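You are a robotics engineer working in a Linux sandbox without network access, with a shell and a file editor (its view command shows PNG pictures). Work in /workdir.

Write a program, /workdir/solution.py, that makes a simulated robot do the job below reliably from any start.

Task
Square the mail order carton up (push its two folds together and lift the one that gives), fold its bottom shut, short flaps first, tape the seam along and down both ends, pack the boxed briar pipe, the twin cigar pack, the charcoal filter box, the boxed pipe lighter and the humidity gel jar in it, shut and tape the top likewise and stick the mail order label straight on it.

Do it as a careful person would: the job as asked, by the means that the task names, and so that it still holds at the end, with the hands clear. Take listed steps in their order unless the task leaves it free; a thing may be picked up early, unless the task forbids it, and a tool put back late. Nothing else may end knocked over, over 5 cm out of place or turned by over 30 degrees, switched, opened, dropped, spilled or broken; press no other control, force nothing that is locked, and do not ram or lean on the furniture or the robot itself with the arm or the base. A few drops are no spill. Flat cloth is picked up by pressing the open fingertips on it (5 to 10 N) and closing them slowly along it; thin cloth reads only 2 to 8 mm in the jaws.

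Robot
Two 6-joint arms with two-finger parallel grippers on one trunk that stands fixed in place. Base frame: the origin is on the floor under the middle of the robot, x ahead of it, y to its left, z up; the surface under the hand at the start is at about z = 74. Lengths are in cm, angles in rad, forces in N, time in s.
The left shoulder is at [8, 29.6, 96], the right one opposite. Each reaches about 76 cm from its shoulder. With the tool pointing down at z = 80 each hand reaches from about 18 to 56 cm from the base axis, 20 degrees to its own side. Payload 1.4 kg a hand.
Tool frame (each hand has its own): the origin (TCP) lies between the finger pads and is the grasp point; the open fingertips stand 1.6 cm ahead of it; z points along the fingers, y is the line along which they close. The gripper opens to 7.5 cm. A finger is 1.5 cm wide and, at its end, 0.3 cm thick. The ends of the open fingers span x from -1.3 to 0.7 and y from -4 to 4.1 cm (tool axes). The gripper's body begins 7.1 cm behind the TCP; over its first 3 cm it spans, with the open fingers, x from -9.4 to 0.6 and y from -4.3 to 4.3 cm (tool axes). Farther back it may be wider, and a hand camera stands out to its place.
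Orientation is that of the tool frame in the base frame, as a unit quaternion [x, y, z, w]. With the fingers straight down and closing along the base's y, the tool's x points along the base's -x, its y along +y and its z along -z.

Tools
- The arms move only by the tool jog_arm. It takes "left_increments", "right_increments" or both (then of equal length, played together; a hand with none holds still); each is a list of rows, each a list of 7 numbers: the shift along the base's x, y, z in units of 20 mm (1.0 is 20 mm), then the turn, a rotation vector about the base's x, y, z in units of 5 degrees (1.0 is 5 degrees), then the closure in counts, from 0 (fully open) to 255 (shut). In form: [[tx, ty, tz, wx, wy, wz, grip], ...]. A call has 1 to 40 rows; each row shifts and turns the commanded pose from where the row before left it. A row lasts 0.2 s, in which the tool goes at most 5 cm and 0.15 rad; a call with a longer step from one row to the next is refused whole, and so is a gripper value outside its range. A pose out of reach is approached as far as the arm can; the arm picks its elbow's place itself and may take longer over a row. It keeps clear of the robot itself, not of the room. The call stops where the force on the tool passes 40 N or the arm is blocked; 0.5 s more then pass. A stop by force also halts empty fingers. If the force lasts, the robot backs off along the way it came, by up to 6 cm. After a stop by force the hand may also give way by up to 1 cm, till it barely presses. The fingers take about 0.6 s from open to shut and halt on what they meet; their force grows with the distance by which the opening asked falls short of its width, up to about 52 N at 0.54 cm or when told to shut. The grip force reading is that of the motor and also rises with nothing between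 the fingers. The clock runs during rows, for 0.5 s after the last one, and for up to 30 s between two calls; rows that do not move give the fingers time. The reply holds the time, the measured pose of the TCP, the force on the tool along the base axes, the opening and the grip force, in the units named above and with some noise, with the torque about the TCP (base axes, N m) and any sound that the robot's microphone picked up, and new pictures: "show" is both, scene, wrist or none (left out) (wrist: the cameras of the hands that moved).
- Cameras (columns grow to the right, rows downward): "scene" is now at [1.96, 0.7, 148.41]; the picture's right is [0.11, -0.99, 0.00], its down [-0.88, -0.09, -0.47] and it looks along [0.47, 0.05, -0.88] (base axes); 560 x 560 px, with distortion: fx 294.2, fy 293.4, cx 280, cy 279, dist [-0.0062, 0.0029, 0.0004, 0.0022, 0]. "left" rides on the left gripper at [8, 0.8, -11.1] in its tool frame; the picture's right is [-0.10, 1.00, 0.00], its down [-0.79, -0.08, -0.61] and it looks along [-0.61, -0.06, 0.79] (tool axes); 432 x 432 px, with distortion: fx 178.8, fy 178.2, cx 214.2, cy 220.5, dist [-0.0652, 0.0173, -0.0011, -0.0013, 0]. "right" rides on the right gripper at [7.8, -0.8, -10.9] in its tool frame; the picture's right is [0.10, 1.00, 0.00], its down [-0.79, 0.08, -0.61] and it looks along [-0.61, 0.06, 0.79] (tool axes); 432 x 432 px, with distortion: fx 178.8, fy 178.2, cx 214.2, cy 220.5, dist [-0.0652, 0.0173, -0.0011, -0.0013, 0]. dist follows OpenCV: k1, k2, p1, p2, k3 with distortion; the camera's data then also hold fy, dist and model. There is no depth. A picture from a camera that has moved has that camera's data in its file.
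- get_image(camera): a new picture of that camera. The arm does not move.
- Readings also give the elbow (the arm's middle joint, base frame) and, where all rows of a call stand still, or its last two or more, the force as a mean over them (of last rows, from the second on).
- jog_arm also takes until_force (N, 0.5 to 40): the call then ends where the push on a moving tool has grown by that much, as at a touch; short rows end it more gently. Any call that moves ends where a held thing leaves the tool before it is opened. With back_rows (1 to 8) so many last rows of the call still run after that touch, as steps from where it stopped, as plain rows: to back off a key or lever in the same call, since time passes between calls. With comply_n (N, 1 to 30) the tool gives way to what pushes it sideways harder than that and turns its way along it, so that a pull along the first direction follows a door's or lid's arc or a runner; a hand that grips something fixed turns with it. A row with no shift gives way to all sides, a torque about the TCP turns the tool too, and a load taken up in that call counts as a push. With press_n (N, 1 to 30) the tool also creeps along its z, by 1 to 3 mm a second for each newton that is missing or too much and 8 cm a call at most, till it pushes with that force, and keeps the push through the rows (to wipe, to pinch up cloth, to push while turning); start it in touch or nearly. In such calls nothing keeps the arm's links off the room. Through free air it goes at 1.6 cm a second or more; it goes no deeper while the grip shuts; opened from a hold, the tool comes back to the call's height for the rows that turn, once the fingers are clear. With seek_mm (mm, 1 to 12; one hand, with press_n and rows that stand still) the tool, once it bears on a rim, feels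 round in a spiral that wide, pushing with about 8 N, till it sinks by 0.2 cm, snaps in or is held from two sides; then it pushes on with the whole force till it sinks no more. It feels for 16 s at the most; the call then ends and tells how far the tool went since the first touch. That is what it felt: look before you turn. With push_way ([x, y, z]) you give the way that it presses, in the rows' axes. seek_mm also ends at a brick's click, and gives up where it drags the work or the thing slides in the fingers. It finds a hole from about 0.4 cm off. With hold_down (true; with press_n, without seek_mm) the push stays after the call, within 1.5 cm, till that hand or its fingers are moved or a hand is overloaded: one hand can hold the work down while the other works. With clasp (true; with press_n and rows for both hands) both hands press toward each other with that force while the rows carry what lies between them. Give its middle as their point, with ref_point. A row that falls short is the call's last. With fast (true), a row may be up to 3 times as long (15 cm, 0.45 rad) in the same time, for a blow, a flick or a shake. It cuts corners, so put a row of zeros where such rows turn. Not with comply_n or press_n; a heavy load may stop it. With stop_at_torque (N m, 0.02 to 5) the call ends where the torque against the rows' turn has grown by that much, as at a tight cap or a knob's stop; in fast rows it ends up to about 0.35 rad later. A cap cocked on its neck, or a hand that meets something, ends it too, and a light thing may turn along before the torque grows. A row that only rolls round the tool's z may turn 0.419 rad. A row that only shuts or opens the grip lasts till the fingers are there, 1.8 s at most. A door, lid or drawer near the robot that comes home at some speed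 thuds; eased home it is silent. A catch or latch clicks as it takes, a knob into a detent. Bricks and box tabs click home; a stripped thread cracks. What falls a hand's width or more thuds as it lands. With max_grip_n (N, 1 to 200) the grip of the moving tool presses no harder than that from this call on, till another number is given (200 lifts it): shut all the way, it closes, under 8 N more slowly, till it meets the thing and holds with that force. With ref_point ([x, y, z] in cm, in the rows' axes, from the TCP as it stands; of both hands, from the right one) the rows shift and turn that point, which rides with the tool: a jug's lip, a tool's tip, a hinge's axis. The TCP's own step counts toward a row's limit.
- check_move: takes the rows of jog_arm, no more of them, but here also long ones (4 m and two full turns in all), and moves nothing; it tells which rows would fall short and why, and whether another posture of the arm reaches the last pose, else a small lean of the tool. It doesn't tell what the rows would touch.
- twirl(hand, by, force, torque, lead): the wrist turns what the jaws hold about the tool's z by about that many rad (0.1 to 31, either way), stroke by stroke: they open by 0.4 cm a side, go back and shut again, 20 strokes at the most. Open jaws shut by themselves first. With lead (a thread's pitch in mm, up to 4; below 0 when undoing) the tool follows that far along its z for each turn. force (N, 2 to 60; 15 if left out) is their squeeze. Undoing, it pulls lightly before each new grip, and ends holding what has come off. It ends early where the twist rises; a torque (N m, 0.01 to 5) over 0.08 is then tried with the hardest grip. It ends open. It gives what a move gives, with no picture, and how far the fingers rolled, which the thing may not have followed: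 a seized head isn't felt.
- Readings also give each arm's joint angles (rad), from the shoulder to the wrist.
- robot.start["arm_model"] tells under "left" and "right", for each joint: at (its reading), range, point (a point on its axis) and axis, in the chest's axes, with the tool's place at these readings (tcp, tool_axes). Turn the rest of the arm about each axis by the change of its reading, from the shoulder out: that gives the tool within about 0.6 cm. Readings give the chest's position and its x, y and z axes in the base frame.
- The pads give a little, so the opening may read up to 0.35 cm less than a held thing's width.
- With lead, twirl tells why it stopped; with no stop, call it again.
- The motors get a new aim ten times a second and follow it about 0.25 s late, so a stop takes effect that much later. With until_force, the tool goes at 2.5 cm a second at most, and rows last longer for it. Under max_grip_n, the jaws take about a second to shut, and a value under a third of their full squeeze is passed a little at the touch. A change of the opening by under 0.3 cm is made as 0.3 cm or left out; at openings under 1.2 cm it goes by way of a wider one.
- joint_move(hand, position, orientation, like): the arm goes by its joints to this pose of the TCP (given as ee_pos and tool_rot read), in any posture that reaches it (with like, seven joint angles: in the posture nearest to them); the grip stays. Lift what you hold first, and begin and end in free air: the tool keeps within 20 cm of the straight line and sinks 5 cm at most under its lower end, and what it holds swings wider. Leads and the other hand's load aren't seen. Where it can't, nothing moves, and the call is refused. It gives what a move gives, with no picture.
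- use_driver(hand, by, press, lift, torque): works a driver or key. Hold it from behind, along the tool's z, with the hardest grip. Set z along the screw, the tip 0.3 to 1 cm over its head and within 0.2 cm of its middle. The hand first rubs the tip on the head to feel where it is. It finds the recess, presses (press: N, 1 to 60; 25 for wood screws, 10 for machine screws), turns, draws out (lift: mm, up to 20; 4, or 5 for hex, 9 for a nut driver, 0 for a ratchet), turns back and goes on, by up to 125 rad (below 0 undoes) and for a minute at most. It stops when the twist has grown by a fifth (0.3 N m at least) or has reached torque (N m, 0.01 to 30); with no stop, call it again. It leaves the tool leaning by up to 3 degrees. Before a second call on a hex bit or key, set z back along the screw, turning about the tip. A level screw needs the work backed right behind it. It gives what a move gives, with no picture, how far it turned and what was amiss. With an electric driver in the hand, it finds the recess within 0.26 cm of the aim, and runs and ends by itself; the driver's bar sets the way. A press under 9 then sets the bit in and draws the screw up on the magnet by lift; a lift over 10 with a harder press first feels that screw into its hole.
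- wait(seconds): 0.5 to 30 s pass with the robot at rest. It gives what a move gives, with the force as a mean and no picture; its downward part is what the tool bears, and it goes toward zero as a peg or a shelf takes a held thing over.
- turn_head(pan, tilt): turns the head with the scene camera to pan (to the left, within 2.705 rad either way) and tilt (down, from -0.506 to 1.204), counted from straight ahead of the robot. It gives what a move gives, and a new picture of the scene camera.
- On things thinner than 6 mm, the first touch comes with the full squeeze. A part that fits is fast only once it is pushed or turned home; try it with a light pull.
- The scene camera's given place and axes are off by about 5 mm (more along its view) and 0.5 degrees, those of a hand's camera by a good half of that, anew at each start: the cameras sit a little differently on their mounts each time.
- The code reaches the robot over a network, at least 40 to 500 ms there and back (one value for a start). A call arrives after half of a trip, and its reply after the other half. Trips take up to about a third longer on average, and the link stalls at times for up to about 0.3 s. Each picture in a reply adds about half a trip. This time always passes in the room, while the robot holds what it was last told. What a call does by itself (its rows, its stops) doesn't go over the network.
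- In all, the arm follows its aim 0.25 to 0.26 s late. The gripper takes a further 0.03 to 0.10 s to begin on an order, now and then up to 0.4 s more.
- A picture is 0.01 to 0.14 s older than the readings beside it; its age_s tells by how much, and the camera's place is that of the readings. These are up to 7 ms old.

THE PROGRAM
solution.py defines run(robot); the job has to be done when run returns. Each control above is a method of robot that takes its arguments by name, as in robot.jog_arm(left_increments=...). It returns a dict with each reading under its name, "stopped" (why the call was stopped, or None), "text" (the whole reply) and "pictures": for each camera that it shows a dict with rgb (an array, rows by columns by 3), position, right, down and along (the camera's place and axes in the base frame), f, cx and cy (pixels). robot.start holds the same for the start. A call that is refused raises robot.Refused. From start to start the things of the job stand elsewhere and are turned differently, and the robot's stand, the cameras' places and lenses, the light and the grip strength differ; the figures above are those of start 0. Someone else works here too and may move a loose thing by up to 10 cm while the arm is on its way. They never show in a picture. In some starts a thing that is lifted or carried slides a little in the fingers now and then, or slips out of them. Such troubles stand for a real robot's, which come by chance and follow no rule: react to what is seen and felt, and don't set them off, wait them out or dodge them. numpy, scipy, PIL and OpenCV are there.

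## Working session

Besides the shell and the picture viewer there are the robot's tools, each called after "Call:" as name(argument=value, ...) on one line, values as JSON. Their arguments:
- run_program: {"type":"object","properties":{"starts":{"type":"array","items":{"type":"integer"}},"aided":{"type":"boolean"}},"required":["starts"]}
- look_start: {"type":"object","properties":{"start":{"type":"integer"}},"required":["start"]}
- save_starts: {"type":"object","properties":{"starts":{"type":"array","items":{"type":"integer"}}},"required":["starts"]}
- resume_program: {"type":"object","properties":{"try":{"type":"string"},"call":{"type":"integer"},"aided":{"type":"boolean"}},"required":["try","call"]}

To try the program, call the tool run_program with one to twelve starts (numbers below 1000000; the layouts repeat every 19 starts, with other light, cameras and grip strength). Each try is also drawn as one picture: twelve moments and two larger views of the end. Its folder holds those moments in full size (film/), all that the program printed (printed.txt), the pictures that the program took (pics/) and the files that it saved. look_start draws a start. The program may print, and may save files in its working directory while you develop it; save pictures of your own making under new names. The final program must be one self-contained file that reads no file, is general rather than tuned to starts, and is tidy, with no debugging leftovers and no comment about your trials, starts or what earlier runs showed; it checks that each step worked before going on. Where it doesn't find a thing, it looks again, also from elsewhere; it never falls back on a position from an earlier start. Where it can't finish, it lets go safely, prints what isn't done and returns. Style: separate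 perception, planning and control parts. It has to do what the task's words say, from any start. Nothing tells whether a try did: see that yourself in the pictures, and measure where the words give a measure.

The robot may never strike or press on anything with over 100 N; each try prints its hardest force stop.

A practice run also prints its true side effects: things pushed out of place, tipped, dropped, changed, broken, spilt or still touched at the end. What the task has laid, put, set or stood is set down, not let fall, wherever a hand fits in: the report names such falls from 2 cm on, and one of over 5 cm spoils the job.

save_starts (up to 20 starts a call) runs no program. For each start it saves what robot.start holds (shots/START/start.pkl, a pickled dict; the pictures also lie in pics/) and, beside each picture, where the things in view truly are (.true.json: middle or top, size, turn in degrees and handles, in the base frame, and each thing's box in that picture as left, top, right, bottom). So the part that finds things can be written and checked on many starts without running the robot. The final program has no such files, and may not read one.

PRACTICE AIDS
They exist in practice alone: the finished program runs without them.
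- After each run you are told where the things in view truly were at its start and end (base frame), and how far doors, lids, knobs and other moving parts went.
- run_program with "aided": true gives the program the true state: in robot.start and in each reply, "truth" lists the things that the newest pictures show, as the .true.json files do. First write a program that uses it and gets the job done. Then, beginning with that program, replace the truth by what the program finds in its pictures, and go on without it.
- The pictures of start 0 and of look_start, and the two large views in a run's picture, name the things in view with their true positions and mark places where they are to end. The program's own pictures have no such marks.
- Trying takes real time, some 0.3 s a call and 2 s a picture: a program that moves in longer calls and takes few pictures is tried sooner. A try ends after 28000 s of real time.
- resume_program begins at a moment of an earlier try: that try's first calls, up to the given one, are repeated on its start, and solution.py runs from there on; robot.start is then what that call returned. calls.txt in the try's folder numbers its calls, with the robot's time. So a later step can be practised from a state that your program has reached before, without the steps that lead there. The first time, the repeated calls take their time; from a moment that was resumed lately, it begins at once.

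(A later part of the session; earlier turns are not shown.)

```bash
cd /workdir && cat src/45_gestures.py
```

```text
# ======================================================================================
# Planning: gestures
# ======================================================================================

PINCH_DEPTH, PINCH_ASIDE, PINCH_UPRIGHT = 1.3, -3.0, 92
PINCH_STYLES = {"dip": (20, 28, 35, 40), "skew": (-35, -45, -25, -55, -63)}
ROLLER = np.array([14.15, -5.1, 2.9])
GUN_CENTRE, GUN_WEIGHT = np.array([2.7, 0.2, 2.9]), 4.0
SLOTS = {CIGARS: (3.0, -4.0, 90, 0.7), PIPE: (-2.8, -4.0, 90, 0.7), JAR: (3.0, -8.2, 90, 3.3),
         FILTERS: (3.0, -1.4, 90, 3.3), LIGHTER: (-2.8, -2.0, 90, 4.5)}
LABEL_SPOT = (3.7, 0.0, -90, 0.3)


def on_flap(inward, half, bend, radius):
    """A point on a flap whose hinge lies `half` from the rim's middle, and the way to push it."""
    return (radius * (sind(bend) * inward + cosd(bend) * Z) - half * inward), cosd(bend) * inward - sind(bend) * Z


@functools.lru_cache(maxsize=None)
def drag(hand, flat):
    """Shut fingertips press on the flat carton, or on the top of the shut one, which then slides with them."""
    def build(ahead, aside, tilt, yaw):
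        point = np.array([ahead, SIDE[hand] * aside - flat * WIDTH / 2, 0.8 if flat else 0.4])
        aim = Aim(point, rot_x(-10 * SIDE[hand]) @ rot_z(yaw) @ rot_y(-tilt) @ DOWN)
        return {"enter": [aim.moved(4 * Z), aim.moved(0.7 * Z)], "press": [aim.but(force=-8 * Z)]}

    spots = {"ahead": (0, 8, -8), "aside": (15, 18, 11 if hand == LEFT else 4)} if flat else {"ahead": (0, 4, -4), "aside": (9, 6)}
    return Gesture(hand, build, **spots, tilt=(0, 20), yaw=(0, -40, 40, -80, 80))


@functools.lru_cache(maxsize=None)
def push_fold(hand, first=0):
    """Shut fingertips on the creases of the lying carton's folds. The right fold is the one that gives and rises.

    `first` is the angle that the walls have to begin with.
    """
    side = SIDE[hand]

    def build(lean, flip, tilt, along):
        stop = np.array([0, LENGTH / 2 + 0.2, 0.25 + 0.6 * abs(sind(lean))])
        upright = rot_y(-lean) @ DOWN @ rot_z(flip)

        def aim(angle, push=0.0):
            fold = rot_x(-angle) @ (0, -WIDTH - 0.25, -0.3) + (along, -LENGTH / 2, np.interp(angle, (12, 30), (0.8, -0.7)))
            if hand == LEFT:
                return Aim(stop, rot_x(-tilt) @ upright, force=push * unit(fold - stop) * Y - (3 + push / 8) * Z)
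            axes = rot_x(np.interp(angle, (15, 40, 85, 120), (tilt, 12, 12, 32))) @ upright
            return Aim(fold, axes, force=np.interp(angle, (0, 8, 30, 50), (-1, 1, 1, 0)) * Z - push * unit(fold - stop))

        start, end = aim(first).relaxed(), aim(66).relaxed()
        return {"enter": [start.moved(side * 1.5 * Y + 5 * Z), start.moved(side * 0.8 * Y + Z)],
                "land": [aim(first).moved(side * gap * Y) for gap in (0.6, -0.7)] + [aim(first, 4), aim(first, 11)],
                "brace": [aim(8, 11).but(force=aim(8, 11).force * (1, 1, hand == RIGHT))],
                "push": [aim(10, push) for push in (20, 26, 31, 34, 34)],
                "crack": [aim(15, 14), aim(22, 11), aim(30, 8), aim(40, 6)],
                "open": [aim(60, 5), aim(80, 4.5), aim(95, 4), aim(108, 3.5)],
                "leave": [aim(90, 1), aim(78).relaxed(), end, end.moved(side * 2 * Y + 0.7 * Z),
                          end.moved((0, 4, 4) if hand == LEFT else (0, -8, 0.7))]}

    choices = {"tilt": (45, 38), "along": (0,)} if hand == LEFT else {"tilt": (35, 25, 45), "along": (0, 2, -2.5)}
    gesture = Gesture(hand, build, lean=(0, 15, -15, 30, -30, 42), flip=(0, 180), **choices)
    return gesture.only(costs=gesture.costs + [abs(style["lean"]) / 100 + abs(style["along"]) / 20 for style in gesture.styles])


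def pinch_axes(dip, skew):
    return rot_y(dip) @ frame(X, -Y) @ rot_y(skew)


def lift_flap(back, height):
    """Pinches the upper flap of the lying carton and swings it up about the edge that lies `back` from the middle."""
    def build(dip, skew):
        def aim(angle, opening=SHUT, lift=0.0):
            point = rot_y(angle) @ (PINCH_DEPTH + 0.8 * (angle <= dip) - FLAP - WALL / 2 - back, PINCH_ASIDE, height) + (back, 0, lift)
            return Aim(point, pinch_axes(np.interp(angle, (dip, 90), (dip, PINCH_UPRIGHT)), skew), opening, ref=ZERO)

        mouth = aim(0, WIDE, 0.02 * dip)
        loose = max(1.3, 0.3 + 2.6 * np.tan(np.radians(dip - 6)))
        return {"enter": [mouth.moved(rot_y(dip) @ (-6, 0, 0)), mouth], "hook": [aim(4, loose)],
                "raise": [aim(dip - 14, loose), aim(dip - 8), aim(dip)],
                "swing": [aim(angle, lift=4.5) for angle in np.linspace(dip, 90, 7)], "set": [aim(90, lift=2).moved(-X), aim(90)]}

    return Gesture(RIGHT, build, **PINCH_STYLES).only("enter", "raise")


@functools.lru_cache(maxsize=None)
def hold_far_flap():
    """Where lift_flap ends, in the frame of the standing carton's rim."""
    def build(dip, skew):
        hold = Aim(np.array([WIDTH / 2 + 0.2, PINCH_ASIDE, FLAP - PINCH_DEPTH]), pinch_axes(PINCH_UPRIGHT, skew), ref=ZERO)
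        rest = hold.but(axes=pinch_axes(83, skew)).moved(-0.8 * X)
        above = rest.but(opening=4.0).moved((0, -2, 5))
        return {"enter": [above, hold.but(opening=4.0)], "hold": [hold], "rest": [rest], "leave": [above]}

    return Gesture(RIGHT, build, **PINCH_STYLES).only("hold")


def fold_short_flap(hand, deepest, shear=90):
    """Folds a short flap far in, as it springs half of the way back.

    Open fingers square the walls until the flap is between them; near the held wall they shear them least.
    """
    inward, squaring = -SIDE[hand] * Y, hand == LEFT
    aside = WIDTH * np.array([(1 - sind(shear)) / 4, 0.5 * cosd(shear), 0])

    def build(lean, twist):
        def aim(bend, push=0.0, radius=7.1, opening=SHUT):
            tilt, early = np.interp(bend, (80, 135), (40, 18)), squaring * np.interp(bend, (50, 100), (1, 0))
            point, way = on_flap(inward, LENGTH / 2 + 0.2, bend, radius)
            axes = rot_z(twist - 3 * early) @ rot_y(lean * (early - 1)) @ frame(sind(tilt) * inward - cosd(tilt) * Z, -inward)
            return Aim(point + 3.5 * early * X - 0.4 * Z - 0.5 * way, axes, opening * squaring, push * way, TIP - 0.5 * X)

        return {"enter": [aim(-20, 0, radius, WIDE).moved(aside) for radius in (12, 7.2)],
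                "fold": [aim(bend, 4.0 if bend else 3.0, opening=WIDE * (bend < 45))
                         for bend in (0, 20, 38, 58, 80, (80 + deepest) / 2, deepest)],
                "leave": [aim(deepest - 25, 1), aim(70), aim(30, 0, 11)]}

    return Gesture(hand, build, lean=(8, 16, 24), twist=(0,) if squaring else (0, -15, -30, 15))


@functools.lru_cache(maxsize=None)
def pinch_near_flap(first=0):
    """Holds the near long flap by its left end; the fold's moment comes with a push that keeps the carton down."""
    def build(skew):
        def aim(bend, opening=SHUT, out=0.0, down=0.0):
            point = on_flap(X, WIDTH / 2 + 0.15, bend, 6.3 + 0.6 * out)[0] + (LENGTH / 2 - 1.3 + out) * Y
            axes = rot_y(bend) @ frame(-Z, Y) @ rot_y(skew)
            return Aim(point, axes, opening, -down * Z, ZERO, -down * point[0] / 100 * Y)

        return {"enter": [aim(first, 5.7, 4.5), aim(first, 5.7)], "half": [aim(max(first, bend), down=5) for bend in (20, 40, 55)],
                "fold": [aim(72, down=5), aim(55, down=3)], "rest": [aim(41)], "leave": [aim(41, 3.1, 4)]}

    return Gesture(LEFT, build, skew=(-70, -76, -62))


@functools.lru_cache(maxsize=None)
def bridge_short_flaps():
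    """The fingertips hold the left short flap down and the hand's camera the right one."""
    def build(slew):
        def aim(height, push=0.0):
            axes = rot_z(slew) @ frame(sind(56) * Y - cosd(56) * Z, -Z)
            tip = Aim(np.array([5.3 + 0.09 * slew, 7.4, height]), axes, ref=TIP + 0.6 * X)
            return tip.about(np.array([5.2, 0, -4.5])).but(force=-push * Z)

        return {"enter": [aim(12), aim(6)], "press": [aim(2, 6), aim(0, 9)], "leave": [aim(4), aim(12)]}

    return Gesture(RIGHT, build, slew=(-10, -4))


@functools.lru_cache(maxsize=None)
def draw_far_flap():
    """The outer face of the shut fingers draws the far long flap toward the robot."""
    def build(skew, along):
        def aim(bend, push, tilt, depth, gap=0.0):
            way = rot_y(-max(tilt + 10, bend - 12)) @ -X
            point = on_flap(-X, WIDTH / 2 + 0.15, bend, FLAP)[0] + along * Y - gap * way
            return Aim(point, pinch_axes(90 - tilt, skew), SHUT, push * way, TIP + (-0.3, 0.3 + 0.27 * depth, -depth))

        start = aim(-5, 0, 35, 3, gap=2)
        return {"enter": [start.moved(4 * Z), start],
                "fold": [aim(10, 7, 35, 2.6), aim(28, 9, 35, 2), *(aim(bend, 9, 30, 1.4) for bend in (45, 60, 73, 86))],
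                "leave": [aim(60, 2, 30, 1.4), aim(40, 0, 30, 1.5, gap=2.5)]}

    return Gesture(RIGHT, build, skew=(0, -15, -30), along=(-5, -7.5))


def pressing_axes(tilt, lean, slew):
    return rot_z(slew) @ rot_x(-lean) @ frame(-sind(tilt) * X - cosd(tilt) * Z, Z)


@functools.lru_cache(maxsize=None)
def press_long_flaps():
    """The fingers' slanted backs hold both long flaps shut.

    They slide along the seam as they sink, so that the flaps' edges do not catch on them.
    """
    def build(lean, slew):
        def aim(ahead, left, height, push=0.0):
            axes = pressing_axes(np.interp(height, (2, 5), (31, 40)), lean, slew)
            return Aim(np.array([ahead, left, height]), axes, SHUT, -push * Z, np.array([-1.9, 0, 0.5]))

        return {"enter": [aim(-3.6, 2, 11.5), aim(-3.6, 2, 8)],
                "press": [aim(-3.8, 4, 5.3, 6), aim(-4, 5.7, 3.2, 13), aim(-3.3, 6.5, 1, 18), aim(-2.6, 6.5, 0.5, 20)],
                "leave": [aim(-2.6, 6.5, 0.7), aim(-1, 6.5, 3.5)]}

    return Gesture(LEFT, build, lean=(20, 12, 28), slew=(0, -10, 10))


@functools.lru_cache(maxsize=None)
def steady_carton():
    """Shut fingertips press the closed carton onto the table, so that it stands the tape gun's push."""
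    def build(lean, slew, tilt, left):
        aim = Aim(np.array([np.interp(left, (0.5, 4), (3.5, 6.3)), left, 0.6]), pressing_axes(tilt, lean, slew))
        aside = aim.but(point=np.array([7, left, 3.6]))
        return {"enter": [aside], "press": [aim.moved(1.5 * Z), aim, aim.but(force=-20 * Z)], "leave": [aim, aside]}

    return Gesture(LEFT, build, lean=(10, 20, 0, 30), slew=(0, 15, 30), tilt=(34, 25, 42), left=(0.5, -2, 6))


def gun_grip(dip=10, flip=180):
    """The fingers round the handle of the gun that lies on its side, in the gun's frame."""
    return Aim(np.array([-6.0, -1.65, 2.3]), rot_y(-dip) @ DOWN @ rot_z(flip), ref=ZERO)


@functools.lru_cache(maxsize=None)
def take_gun(for_taping):
    def build(dip):
        grip = gun_grip(dip, 180 * for_taping).but(opening=6.5)
        return {"enter": [grip.moved(7 * Z), grip]}

    return Gesture(RIGHT, build, dip=(10,) if for_taping else (30, 20, 40, 8, -8))


def run_tape(grip):
    """The gun's roller goes up the right wall, along the seam and down the left wall, where a tilt cuts."""
    def aim(left, height, pitch, inward=0.0, down=0.0):
        gun = rot_x(pitch) @ np.c_[-Y, Z, -X]
        return Aim(np.array([0, left, height]), gun @ grip.axes, SHUT, inward * Y - down * Z, (ROLLER - grip.tcp) @ grip.axes)

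    def build():
        wall, top, low = LENGTH / 2 + BOARD + 1.15, 1.4, -6.3
        return {"enter": [aim(-wall - 2.5, -1, 90), aim(-wall - 1.8, low, 90)],
                "first wall": [aim(-wall, low, 90), aim(-wall, low, 90, 7), aim(-wall, -3, 90, 7, -1), aim(-wall, -1, 90, 6, -1)],
                "first edge": [aim(-wall, -0.6, 90, 1, -1), aim(-wall - 0.2, top + 1.2, 90)],
                "landing": [aim(-11.6, top + 1.2, 90), aim(-11.4, top, 90, 0.5, 8)],
                "first half": [aim(-3, top, 80, 1, 9)],
                "second half": [aim(2, top, 70, 1, 9), aim(9.5, top, 44, 1, 9)],
                "second edge": [aim(9.5, top, 44, 1, 9), aim(11.7, top, 40, 0.7, 9), aim(11.9, top, 38, 0, 1),
                                aim(wall + 0.8, top, 38), aim(wall + 0.8, -2.2, 38)],
                "second wall": [aim(wall, -2.6, 38, -6, 1), aim(wall, low, 44, -7, 1)],
                "cut": [aim(wall, low, 50, -6), aim(wall, low, 62, -5)],
                "leave": [aim(wall, low, 55), aim(wall + 3, low + 2, 52)]}

    handle, _, head = SHAPES[GUN].bounds
    points = (np.vstack([filled([handle, head], 6.0), cylinder(3.6, 0.9, 5.4, (0, 5.8))[::2]]) - grip.tcp) @ grip.axes
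    return Gesture(RIGHT, build, np.c_[points, np.zeros(len(points))])


@functools.lru_cache(maxsize=None)
def tongs(hand):
    """A fingertip on each end wall lifts the carton off its middle, so that it swings onto its side."""
    side = SIDE[hand]

    def build(lean, flip, twist, tilt):
        def aim(ahead, height, push=0.0, gap=0.0):
            point = np.array([ahead, side * (LENGTH / 2 + BOARD + 0.25 + gap), height])
            axes = rot_x(-side * tilt) @ rot_y(-lean) @ DOWN @ rot_z(flip + twist)
            return Aim(point, axes, SHUT, push * (0.06 * Z - side * Y))

        return {"enter": [aim(-5.5, 21, gap=3), aim(-5.5, 14, gap=2)],
                "lift": [aim(-5.5, 14), aim(-5.5, 14, 10), aim(-5.5, 21.5, 10)],
                "lower": [aim(-6.5, 21.5, 10), aim(-6.5, 18, 10), aim(-3, 17, 10), aim(0.4, 14.6, 10)],
                "leave": [aim(0.4, 14.4), aim(0.4, 14.6, gap=2), aim(0.4, 20, gap=4)]}

    return Gesture(hand, build, lean=(0, 15, 30, -15, 45, 60), flip=(0, 180), twist=(0, 18, -18), tilt=(27, 20))


@functools.lru_cache(maxsize=None)
def grasp(hand, name, level=True):
    """Takes a good across its width. Unless `level`, the jaws may lean, which reaches farther."""
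    length, width, height = SHAPES[name].size

    def build(tilt, shift, roll, yaw):
        low = max(0.5 + 0.9 * abs(sind(tilt)) + 3.5 * abs(sind(roll)), height - 2.8)
        aim = Aim(np.array([0, 0, low]), rot_z(yaw) @ rot_x(roll) @ rot_y(tilt) @ DOWN, min(width + 2 + abs(roll) / 15, WIDE)).about(0.6 * Z)
        aim = aim.but(point=np.array([shift, 0, aim.point[2]]))
        depth = WALL + FLAP + 2 - SLOTS[name][3]
        return {"enter": [aim.moved(5.5 * Z), aim], "carry": [aim.but(opening=SHUT).moved(depth * Z)],
                "set": [aim.but(opening=width + 0.9).moved(up * Z) for up in np.linspace(depth, 0, 5)]}

    gesture = Gesture(hand, build, tilt=(0, 10, -10, 20, -20, 30, -30, 42, -42),
                      shift=(0, 2, -2, 4, -4) if length > 10 else (0,),
                      roll=(0,) if level or name == JAR else (0, 10, -10, 18, -18),
                      yaw=range(0, 360, 30 if name == JAR else 180))
    return gesture.only(costs=np.array([abs(s["tilt"]) / 200 + abs(s["shift"]) / 25 + abs(s["roll"]) / 40 for s in gesture.styles]))


@functools.lru_cache(maxsize=None)
def look_inside():
    """Holds the left hand's camera over the open carton."""
    def build(tilt, yaw):
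        return {"enter": [Aim(np.array([0, 0, 22.0]), rot_z(yaw) @ rot_y(-tilt) @ DOWN, WIDE, ref=np.array([8, 0.8, -11.1]))
                          .moved(-tilt / 8 * Z)]}

    return Gesture(LEFT, build, tilt=(10, 20, 0), yaw=(-45, -90, 0, -135))


def rake(hand, depth, height):
    """Shut fingers reach over a good that lies too far off, and draw it nearer."""
    def build(tilt, flip):
        axes = rot_y(-tilt) @ DOWN @ rot_z(flip)
        start = Aim(np.array([depth + 1.2 + 1.3 * np.tan(np.radians(tilt + 15)), 0, height - 1.1]), axes)
        return {"enter": [start.moved(4 * Z - 3 * X), start.moved(2 * Z), start], "draw": [start.moved(-8 * X)],
                "leave": [start.moved(5 * Z - 7 * X)]}

    return Gesture(hand, build, tilt=(25, 35, 45, 52), flip=(90, -90))


@functools.lru_cache(maxsize=None)
def carry_label():
    """Peels the label off by its free end and lays it down; told in the frame of the label's middle.

    Its glue holds on to the lower finger, so the upper finger pins it down while the jaws open.
    """
    def build(skew, steep, flip):
        def aim(ahead, height, dip, opening=SHUT):
            return Aim(np.array([ahead - 3.6, 0, height]), rot_y(dip) @ rot_z(skew) @ frame(X, -cosd(flip) * Y), opening)

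        def pin(ahead, opening, push=8.0, height=0.3):
            return aim(ahead, height, 93, opening).but(ref=TIP - cosd(flip) * opening / 2 * Y, force=-push * Z)

        mouth = aim(0, 0.2, steep, 7.4 * sind(steep))
        return {"enter": [mouth.moved(rot_y(steep) @ (-4.6, 0, 0)), mouth],
                "peel": [aim(ahead, height, steep + 5) for ahead, height in ((0.7, 2.3), (1.8, 4.3), (3, 6.3), (4, 8.3), (5, 11.3))],
                "lay": [aim(0, 8, 25), aim(0.4, 4, 33), aim(0, 1.6, 33)],
                "pin": [aim(0.3, 1.2, 65), pin(0.6, SHUT, 0, 1.0), pin(1.8, 1.4, 0, 1.0), pin(1.8, 1.4), pin(3, 4), pin(4, WIDE)],
                "rub": [pin(8.8, WIDE), pin(-1.8, WIDE), pin(-1.8, WIDE, 0)], "leave": [pin(-1.8, WIDE, 0, 4)]}

    gesture = Gesture(RIGHT, build, skew=(25, 12, 0, 38, -15), steep=(30, 38, 45), flip=(0, 180))
    return gesture.only(costs=gesture.costs + [(style["steep"] - 30) / 50 for style in gesture.styles])
```

```bash
cd /workdir && cat src/70_skills.py src/40_planning.py
```

```text
# ======================================================================================
# Skills: looking, travelling and carrying
# ======================================================================================

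CARTON = "carton"
HOME = {LEFT: np.array([-0.3, -0.61, 1.93, 0.89, 1.38, -0.14]), RIGHT: np.array([-0.96, -0.61, 1.93, 0.89, 1.38, -0.14])}
GAZES = [(-0.15, 1.0, {}), (-0.8, 1.1, {RIGHT: (1.5, 0.8, -0.8)}), (0.3, 0.95, {LEFT: (-0.66, 0, 0)})]
CALIBRATION_POSTURES = np.array([[-0.08, 0.28, 1.31, 1.38, 1.25, 1.16], [0.21, -0.26, 2.37, 0.56, 1.78, 0.77],
                                 [0.62, -0.07, 1.6, 1.4, 1.98, 0.37], [0.62, -0.26, 2.16, 1.09, 1.83, -1.2]])
GOODS_GRIP, GOODS_WEIGHT, CARTON_WEIGHT, HANDLE_WIDTH = 14, 0.6, 1.1, 2.2


def holds(hand, name):
    """Whether the opening fits the thing. A box may have tumbled onto its side."""
    return np.abs(hand.width - (HANDLE_WIDTH if name == GUN else SHAPES[name].size[1:])).min() < 0.9


class Worker:
    def __init__(self, robot):
        self.body, self.world = Body(robot), World()
        self.carried, self.pinched, self.guesses = {}, {}, []
        self.chosen, self.doubts = {}, collections.Counter()

    @property
    def arms(self):
        return {name: hand.arm for name, hand in self.body.hands.items()}

    def other(self, hand):
        return self.body.right if hand == LEFT else self.body.left

    def sight(self, hand):
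        return Sight(hand, self.body.picture(hand), self.body.hands[hand].readings)

    def look(self, *hands):
        """Views of the scene camera and of the given hands' cameras."""
        errors = self.world.errors
        return [corrected(self.body.picture("scene"), errors["scene"])] + [self.sight(hand).corrected(errors[hand]) for hand in hands]

    def find(self, *names):
        """Searches with the hands parked; for what is missing, again with the head and the arms turned."""
        missing = self.world.survey(*self.look(), names)
        if not missing:
            return
        parked = [hand for hand in SIDE if self.is_parked(hand)]
        for pan, tilt, turns in GAZES[1:] + GAZES[:1]:
            self.body.turn_head(pan, tilt)
            if parked:
                self.body.swing({hand: [HOME[hand] + np.r_[turns.get(hand, ZERO), ZERO]] for hand in parked})
            missing = missing and self.world.survey(*self.look(), missing)
        expect(not set(missing) - {LEAFLET}, "not found: " + ", ".join(missing))

    def get_ready(self):
        self.body.swing({hand: [HOME[hand]] for hand in SIDE})
        self.body.turn_head(*GAZES[0][:2])
        self.find(*SHAPES)
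        scene, before, sights = self.body.picture("scene"), dict(self.world.places), []
        for posture in CALIBRATION_POSTURES:
            self.body.swing({hand: [posture] for hand in SIDE})
            sights += [self.sight(hand) for hand in SIDE]
        self.body.swing({hand: [HOME[hand]] for hand in SIDE})
        self.find(*SHAPES)
        marks = {name: before[name] for name in (FLAT, PIPE, FILTERS, LIGHTER, JAR)
                 if norm(before[name].at() - self.world.places[name].at()) < 0.6}
        errors = calibrate(scene, sights, marks) if FLAT in marks else None
        expect(errors, "the cameras could not be calibrated")
        self.world.errors = errors
        for name, hand in self.body.hands.items():
            hand.recalibrate(calibrated_arm(name, errors[name]))
        self.find(*SHAPES)

    def see_carton(self, loose=1.0):
        """Looks with the scene camera and, failing that, with the hands' cameras too."""
        held = [box for hand in self.body.hands.values() for box in hand.held_boxes()]
        guesses, self.guesses = self.guesses, []
        return any(self.world.follow_carton([view.without(held, 4) for view in self.look(*hands)], loose, guesses)
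                   for hands in ((), SIDE))

    def find_carton(self, loose=1.0):
        self.park(*SIDE)
        expect(self.see_carton(loose), "the carton is not as it was left")

    def go(self, name, goal, opening=None):
        hand = self.body.hands[name]
        route = plan_route(hand.arm, hand.wanted, goal, max(hand.width, opening or 0), hand.cargo.balls,
                           self.world.obstacles(carton=True), self.other(name).balls())
        if route is None:
            raise Trouble(f"the {name} arm finds no free way")
        self.body.swing({name: route}, opening, 0.6 if hand.cargo.weight else 1.0)

    def travel(self, hand, aim):
        self.go(hand, self.arms[hand].reach(aim), aim.opening)

    def is_parked(self, hand):
        return np.allclose(self.body.hands[hand].wanted, HOME[hand], atol=0.15)

    def park(self, *hands):
        for hand in hands:
            if not self.is_parked(hand):
                self.go(hand, HOME[hand])

    def rate(self, gesture, place, thing=CARTON):
        handled = self.world.boards if thing == CARTON else self.world.places[thing].put(SHAPES[thing].bounds) * (thing == FEEDER)
        return gesture.rate(self.arms[gesture.hand], place, self.world.obstacles((thing,), thing != CARTON),
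                            handled, self.other(gesture.hand).balls())

    def choose(self, gesture, place, thing=CARTON):
        """The best style. One that has just led into trouble counts as worse."""
        costs = self.rate(gesture, place, thing)
        if costs.min() > HOPELESS:
            raise Trouble(f"the {gesture.hand} hand cannot get at the {thing}")
        choices = [(gesture.hand, gesture.name, thing, style) for style in range(len(costs))]
        style = (costs + [0.3 * self.doubts[choice] for choice in choices]).argmin()
        self.chosen[gesture.hand] = choices[style]
        return style

    def approach(self, thing, where, *gestures):
        """Takes the hands to the start of the gestures, looks again, and follows a thing that has been moved.

        where() gives the gestures' frame. Gives the gestures' ways.
        """
        hands = [gesture.hand for gesture in gestures]
        for _ in range(3):
            place, styles = where(), []
            for gesture in gestures:
                styles.append(self.choose(gesture, place, thing))
                self.travel(gesture.hand, gesture.way(styles[-1], place)[gesture.rated[0]][0])
            if thing == CARTON:
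                self.see_carton()
            elif not self.world.confirm(self.look(*hands), thing):
                self.park(*hands)
                self.find(thing)
                continue
            if where().is_near(place, 2.5, 10):
                return [gesture.way(style, where()) for gesture, style in zip(gestures, styles)]
        raise Trouble(f"the {thing} is not where it was seen")

    def pick(self, name, gesture):
        """Lifts a good or the gun, and gives the style in which it is held."""
        hand = self.body.hands[gesture.hand]
        way, = self.approach(name, lambda: self.world.places[name], gesture)
        above, grip = way["enter"]
        self.body.move(**{hand.name: [above, grip]}, speed=7)
        self.body.settle(hand.name)
        self.body.grip(hand.name, force=HARDEST_GRIP if name == GUN else GOODS_GRIP)
        place = self.world.places.pop(name)
        expect(holds(hand, name), f"the {name} is not in the fingers")
        weight, centre = (GUN_WEIGHT, GUN_CENTRE) if name == GUN else (GOODS_WEIGHT, ZERO)
        hand.cargo = Cargo.of(place.put(SHAPES[name].bounds), grip, weight, place.at(*centre))
        self.carried[hand.name] = name, way
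        self.body.move(**{hand.name: above.but(opening=SHUT)}, speed=7)
        expect(holds(hand, name), f"the {name} has left the fingers")
        return way.style

    def put(self, hand, aims):
        """Lowers what a hand carries through the aims until it bears on its rest, and lets go."""
        (name, _), hand, rest = self.carried[hand], self.body.hands[hand], aims[-1]
        expect(holds(hand, name), f"the {name} has left the fingers")
        down = [aim.but(opening=SHUT) for aim in (*aims[:-1], rest.moved(Z))]
        self.body.move(**{hand.name: down}, speed=7)
        self.body.settle(hand.name)
        self.body.move(**{hand.name: rest.but(opening=SHUT, force=-2 * Z)}, speed=3)
        hand.cargo = Cargo()
        del self.carried[hand.name]
        self.body.move(**{hand.name: rest.but(opening=SHUT, force=-Z)}, hold=2)
        self.body.grip(hand.name, rest.opening)
        self.body.move(**{hand.name: aims[::-1]}, speed=7)

    def set_down(self, hand, spot=None):
        """Sets what a hand carries on a spot, or back where it was."""
        name, way = self.carried[hand]
        way = way.at(spot or way.place)
        self.travel(hand, way["enter"][0].but(opening=SHUT))
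        self.put(hand, way["enter"])
        self.world.places[name] = way.place

    def shift(self, name, gesture, spot):
        self.pick(name, gesture)
        self.set_down(gesture.hand, spot)

    def drag_to(self, thing, where, place):
        gestures = [drag(hand, thing == FLAT) for hand in SIDE]
        ways = self.approach(thing, where, *(gesture.only(costs=gesture.rate(self.arms[gesture.hand], place)) for gesture in gestures))
        self.body.move(*(way["enter"] + way.gliding("press", place) + way.at(place)["enter"][::-1] for way in ways), speed=5)

    def rim(self):
        return self.world.carton.rim

    def pinch(self, gesture):
        """Takes hold of a flap of the standing carton, unless the hand has it already. Gives the gesture's way."""
        if gesture.hand not in self.pinched:
            way, = self.approach(CARTON, self.rim, gesture)
            self.body.move(**{gesture.hand: way["enter"]}, speed=6)
            expect(0.1 < self.body.grip(gesture.hand) < 1, "the flap is not in the fingers")
            self.pinched[gesture.hand] = way
        return self.pinched[gesture.hand]

    def release(self, hand):
        if hand in self.pinched:
            leave = self.pinched.pop(hand)["leave"]
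            self.body.grip(hand, leave[0].opening)
            self.body.move(**{hand: leave}, speed=7)

    def let_go(self):
        """Eases all pushes, backs the hands off, puts back what they carry and parks them."""
        hands = self.body.hands
        self.carried = {name: load for name, load in self.carried.items() if holds(hands[name], load[0])}
        self.pinched = {}
        empty = [name for name in hands if name not in self.carried and not self.is_parked(name)]
        for name in empty:
            hands[name].cargo = Cargo()
        moves = [self.body.relax]
        for move, names in ((self.back_off, empty), (self.park, empty), (self.set_down, self.carried), (self.park, SIDE)):
            moves += [functools.partial(move, name) for name in names]
        for move in moves:
            with contextlib.suppress(Trouble):
                move()

    def back_off(self, name):
        def room(aim):
            centres, radii = hand.arm.balls(hand.arm.reach(aim), hand.width)
            return min((gaps(centres, self.world.obstacles()) - radii).min(), 1.0)

        hand = self.body.hands[name]
        if hand.width > 0.1:
            self.body.grip(name, min(hand.width + 2.5, WIDE))
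        ways_out = [hand.aim.backed(back).moved(up * Z) for back, up in ((5, 0), (3, 4), (0, 5))]
        self.body.move(**{name: max(ways_out, key=room)}, speed=5)

# ======================================================================================
# Planning: routes, styles and places
# ======================================================================================

DOABLE, HOPELESS = 2.0, 12.0


def shortfall(value, wanted):
    """0 where there is as much as wanted, 1 where there is none, and growing fast below that."""
    return np.maximum(1 - value / wanted, 0) ** 2


def ball_gaps(centres, other):
    """Distance of points from the nearest of the balls, which are given as centres and radii."""
    sizes = np.ceil(2 * other[1]) / 2
    return np.min([cKDTree(other[0][sizes == size]).query(centres, distance_upper_bound=size + 12)[0] - size
                   for size in np.unique(sizes)], 0).clip(max=12)


def plan_route(arm, start, goal, opening, cargo, obstacles, other):
    """Postures that lead from start to goal clear of everything, or None."""
    def room(joints):
        centres, radii = arm.balls(joints, opening, cargo)
        return (np.min([gaps(centres, obstacles), centres[..., 2] - TABLE_Z, ball_gaps(centres, other) - 2], 0) - radii).min(-1)

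    ends = np.array([start, goal])
    end_room = room(ends)

    def free(joints):
        away = np.abs(joints[:, None] - ends).max(-1)
        return room(joints) > np.minimum((end_room + 3 * away).min(-1) - 0.4, 1.8)

    def passable(first, second):
        return free(np.linspace(first, second, int(np.abs(second - first).max() / 0.04) + 2)).all()

    if passable(start, goal):
        return [goal]
    chance = np.random.default_rng(0)
    seeds = start + np.clip(chance.uniform(-0.4, 1.4, (260, 1)), 0, 1) * (goal - start)
    seeds += chance.normal(0, (0.3, 0.3, 0.3, 0.5, 0.4, 0.5), (260, 6)) * chance.uniform(0.1, 1.3, (260, 1))
    seeds[:, 1] -= chance.uniform(0, 0.4, 260)
    tcps, axes, _, _ = arm.chain(ends)
    escapes = [arm.reach(Aim(tcp + up * Z - back * tool[:, 2], tool, ref=ZERO))
               for tcp, tool in zip(tcps, axes) for up, back in ((4, 0), (9, 0), (0, 5), (6, 6), (14, 4))]
    nodes = np.clip(np.vstack([escapes, seeds]), arm.low + 0.03, arm.high - 0.03)
    nodes = np.vstack([ends, nodes[free(nodes)][:90]])
    lengths = cdist(nodes, nodes, "minkowski", p=2, w=(6, 6, 4, 1, 1, 0.7)) ** 1.15
    for _ in range(300):
        distances, before = dijkstra(lengths, indices=1, return_predecessors=True)
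        if np.isinf(distances[0]):
            break
        path = [0]
        while path[-1] != 1:
            path.append(before[path[-1]])
        blocked = [(i, j) for i, j in zip(path, path[1:]) if not passable(nodes[i], nodes[j])]
        if not blocked:
            return list(nodes[path[1:]])
        for i, j in blocked:
            lengths[i, j] = lengths[j, i] = 0
    return None


class Way(dict):
    """A gesture's aims by part, in one style and at one place."""

    def __init__(self, parts, style, place):
        super().__init__({part: [aim.put(place) for aim in aims] for part, aims in parts.items()})
        self.parts, self.style, self.place = parts, style, place

    def at(self, place):
        return Way(self.parts, self.style, place)

    def gliding(self, part, place):
        """The last aim of a part, as it rides with the thing to another place."""
        return [self.parts[part][-1].put(self.place.toward(place, share)) for share in np.linspace(0, 1, 5)]


class Gesture:
    """What one hand does to a thing, told in the thing's frame, in each of several styles.

    build(**style) gives the gesture's parts as {name: [aims]}. Of the values that a
    choice may take, the earlier ones are preferred.
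    """

    def __init__(self, hand, build, cargo=(), **choices):
        self.hand, self.name, self.cargo = hand, build.__qualname__, cargo
        self.styles = [dict(zip(choices, values)) for values in itertools.product(*choices.values())]
        self.costs = np.array([0.03 * sum(ranks) for ranks in itertools.product(*(range(len(c)) for c in choices.values()))])
        self.ways = [build(**style) for style in self.styles]
        self.rated = list(self.ways[0])

    def only(self, *parts, costs=None):
        """The gesture as rated by some of its parts, or with other costs for its styles."""
        other = copy.copy(self)
        other.rated, other.costs = parts or self.rated, self.costs if costs is None else costs
        return other

    def in_style(self, style):
        return self.only(costs=np.where(np.arange(len(self.ways)) == style, 0, np.inf))

    def table(self, name, styles):
        return np.array([[getattr(aim, name) for part in self.rated for aim in self.ways[k][part]] for k in styles])

    def postures(self, arm, places, styles):
        """Joint angles and the cost of reaching them, by place and style."""
        turns = rot_z(np.array([place.yaw for place in places]))[:, None, None]
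        origins = np.array([(place.x, place.y, place.z) for place in places])[:, None, None]
        tcps = (turns @ self.table("tcp", styles)[..., None])[..., 0] + origins
        joints, margins = arm.posture(tcps, turns @ self.table("axes", styles))
        slack = 0.43 * (joints[..., 2] - 0.24) ** 2
        return joints, shortfall(np.minimum(margins, slack).min(-1) + 0.05, 0.22)

    def rate(self, arm, place, obstacles=(), handled=(), other=None):
        """The cost of each style. The fingers may touch the table and what is handled, which yields once pushed."""
        styles = np.flatnonzero(np.isfinite(self.costs))
        joints, reach = (values[0] for values in self.postures(arm, [place], styles))
        best = np.argsort(reach + self.costs[styles])[:120]
        styles, joints, costs = styles[best], joints[best], np.full(len(self.ways), np.inf)
        opening, forces = self.table("opening", styles[:1]).max(), self.table("force", styles) @ rot_z(place.yaw).T
        centres, radii = arm.balls(joints, opening, self.cargo)
        points, = place.put([self.table("point", styles)])
        near = np.minimum(gaps(centres, handled), centres[..., 2] - TABLE_Z) - radii
        near[norm(centres - points[:, :, None]) < 3.5 + opening / 4] = 9
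        near[np.cumsum(norm(forces), 1) > 0] = 9
        costs[styles] = (self.costs[styles] + reach[best] + shortfall(near.min((1, 2)) + 0.6, 1.6)
                         + shortfall((gaps(centres, obstacles) - radii).min((1, 2)), 2.0))
        told = arm.balls(joints + arm.strain(joints, points, forces), opening, self.cargo)[0] if forces.any() else centres
        costs[styles] += shortfall((gaps(told, TRUNK[:1]) - radii).min((1, 2)) + 0.3, 1.0)
        if other is not None:
            costs[styles] += shortfall((ball_gaps(centres, other) - radii).min((1, 2)) + 0.5, 3.0)
        return costs

    def swept(self, arm, place, style):
        """Centres and radii of the balls of all rated postures."""
        centres, radii = arm.balls(self.postures(arm, [place], [style])[0][0, 0], SHUT, self.cargo)
        return centres.reshape(-1, 3), np.tile(radii, len(centres))

    def way(self, style, place):
        return Way(self.ways[style], style, place)


def spots_around(xs, ys, yaws):
    return [Place(*spot) for spot in itertools.product(xs, ys, yaws)]


def choose_place(spots, costs, demands, arms, obstacles, extra=None):
    """The spot, and its cost, at which the demanded gestures are done best.

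    Each demand is a gesture and the offset of its frame from the spot; extra(spot) is a further cost.
    """
    likely = np.flatnonzero(costs < costs.min() + 3)
    rough = costs[likely]
    for gesture, offset in demands:
        styles = np.argsort(gesture.costs)[:72]
        reach = gesture.postures(arms[gesture.hand], [spots[k].sub(*offset) for k in likely], styles)[1]
        rough = rough + (reach + gesture.costs[styles]).min(1)
    best = np.inf, likely[0]
    for rank in np.argsort(rough)[:600]:
        k, cost = likely[rank], costs[likely[rank]]
        if rough[rank] > best[0] - 0.03:
            break
        for gesture, offset in demands:
            if cost < best[0]:
                cost += gesture.rate(arms[gesture.hand], spots[k].sub(*offset), obstacles).min()
        best = min(best, (cost + (extra(spots[k]) if extra and cost < best[0] else 0), k))
    return spots[best[1]], best[0]


def footing(world, spots, boxes, obstacles, room=2.5, support=None):
    """The cost of standing something on each spot: it needs the table under it and room round it."""
    def everywhere(points):
        return points @ rot_z(np.array([spot.yaw for spot in spots])).swapaxes(1, 2) + [[(s.x, s.y, s.z)] for s in spots]

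    points = filled(boxes, 4.0)
    feet = np.vstack(boxes) if support is None else support
    return (3 * shortfall(world.room_on_table(everywhere(feet)).min(1) + 1, 3.0)
            + 3 * shortfall(gaps(everywhere(points), obstacles).min(1), room))
```

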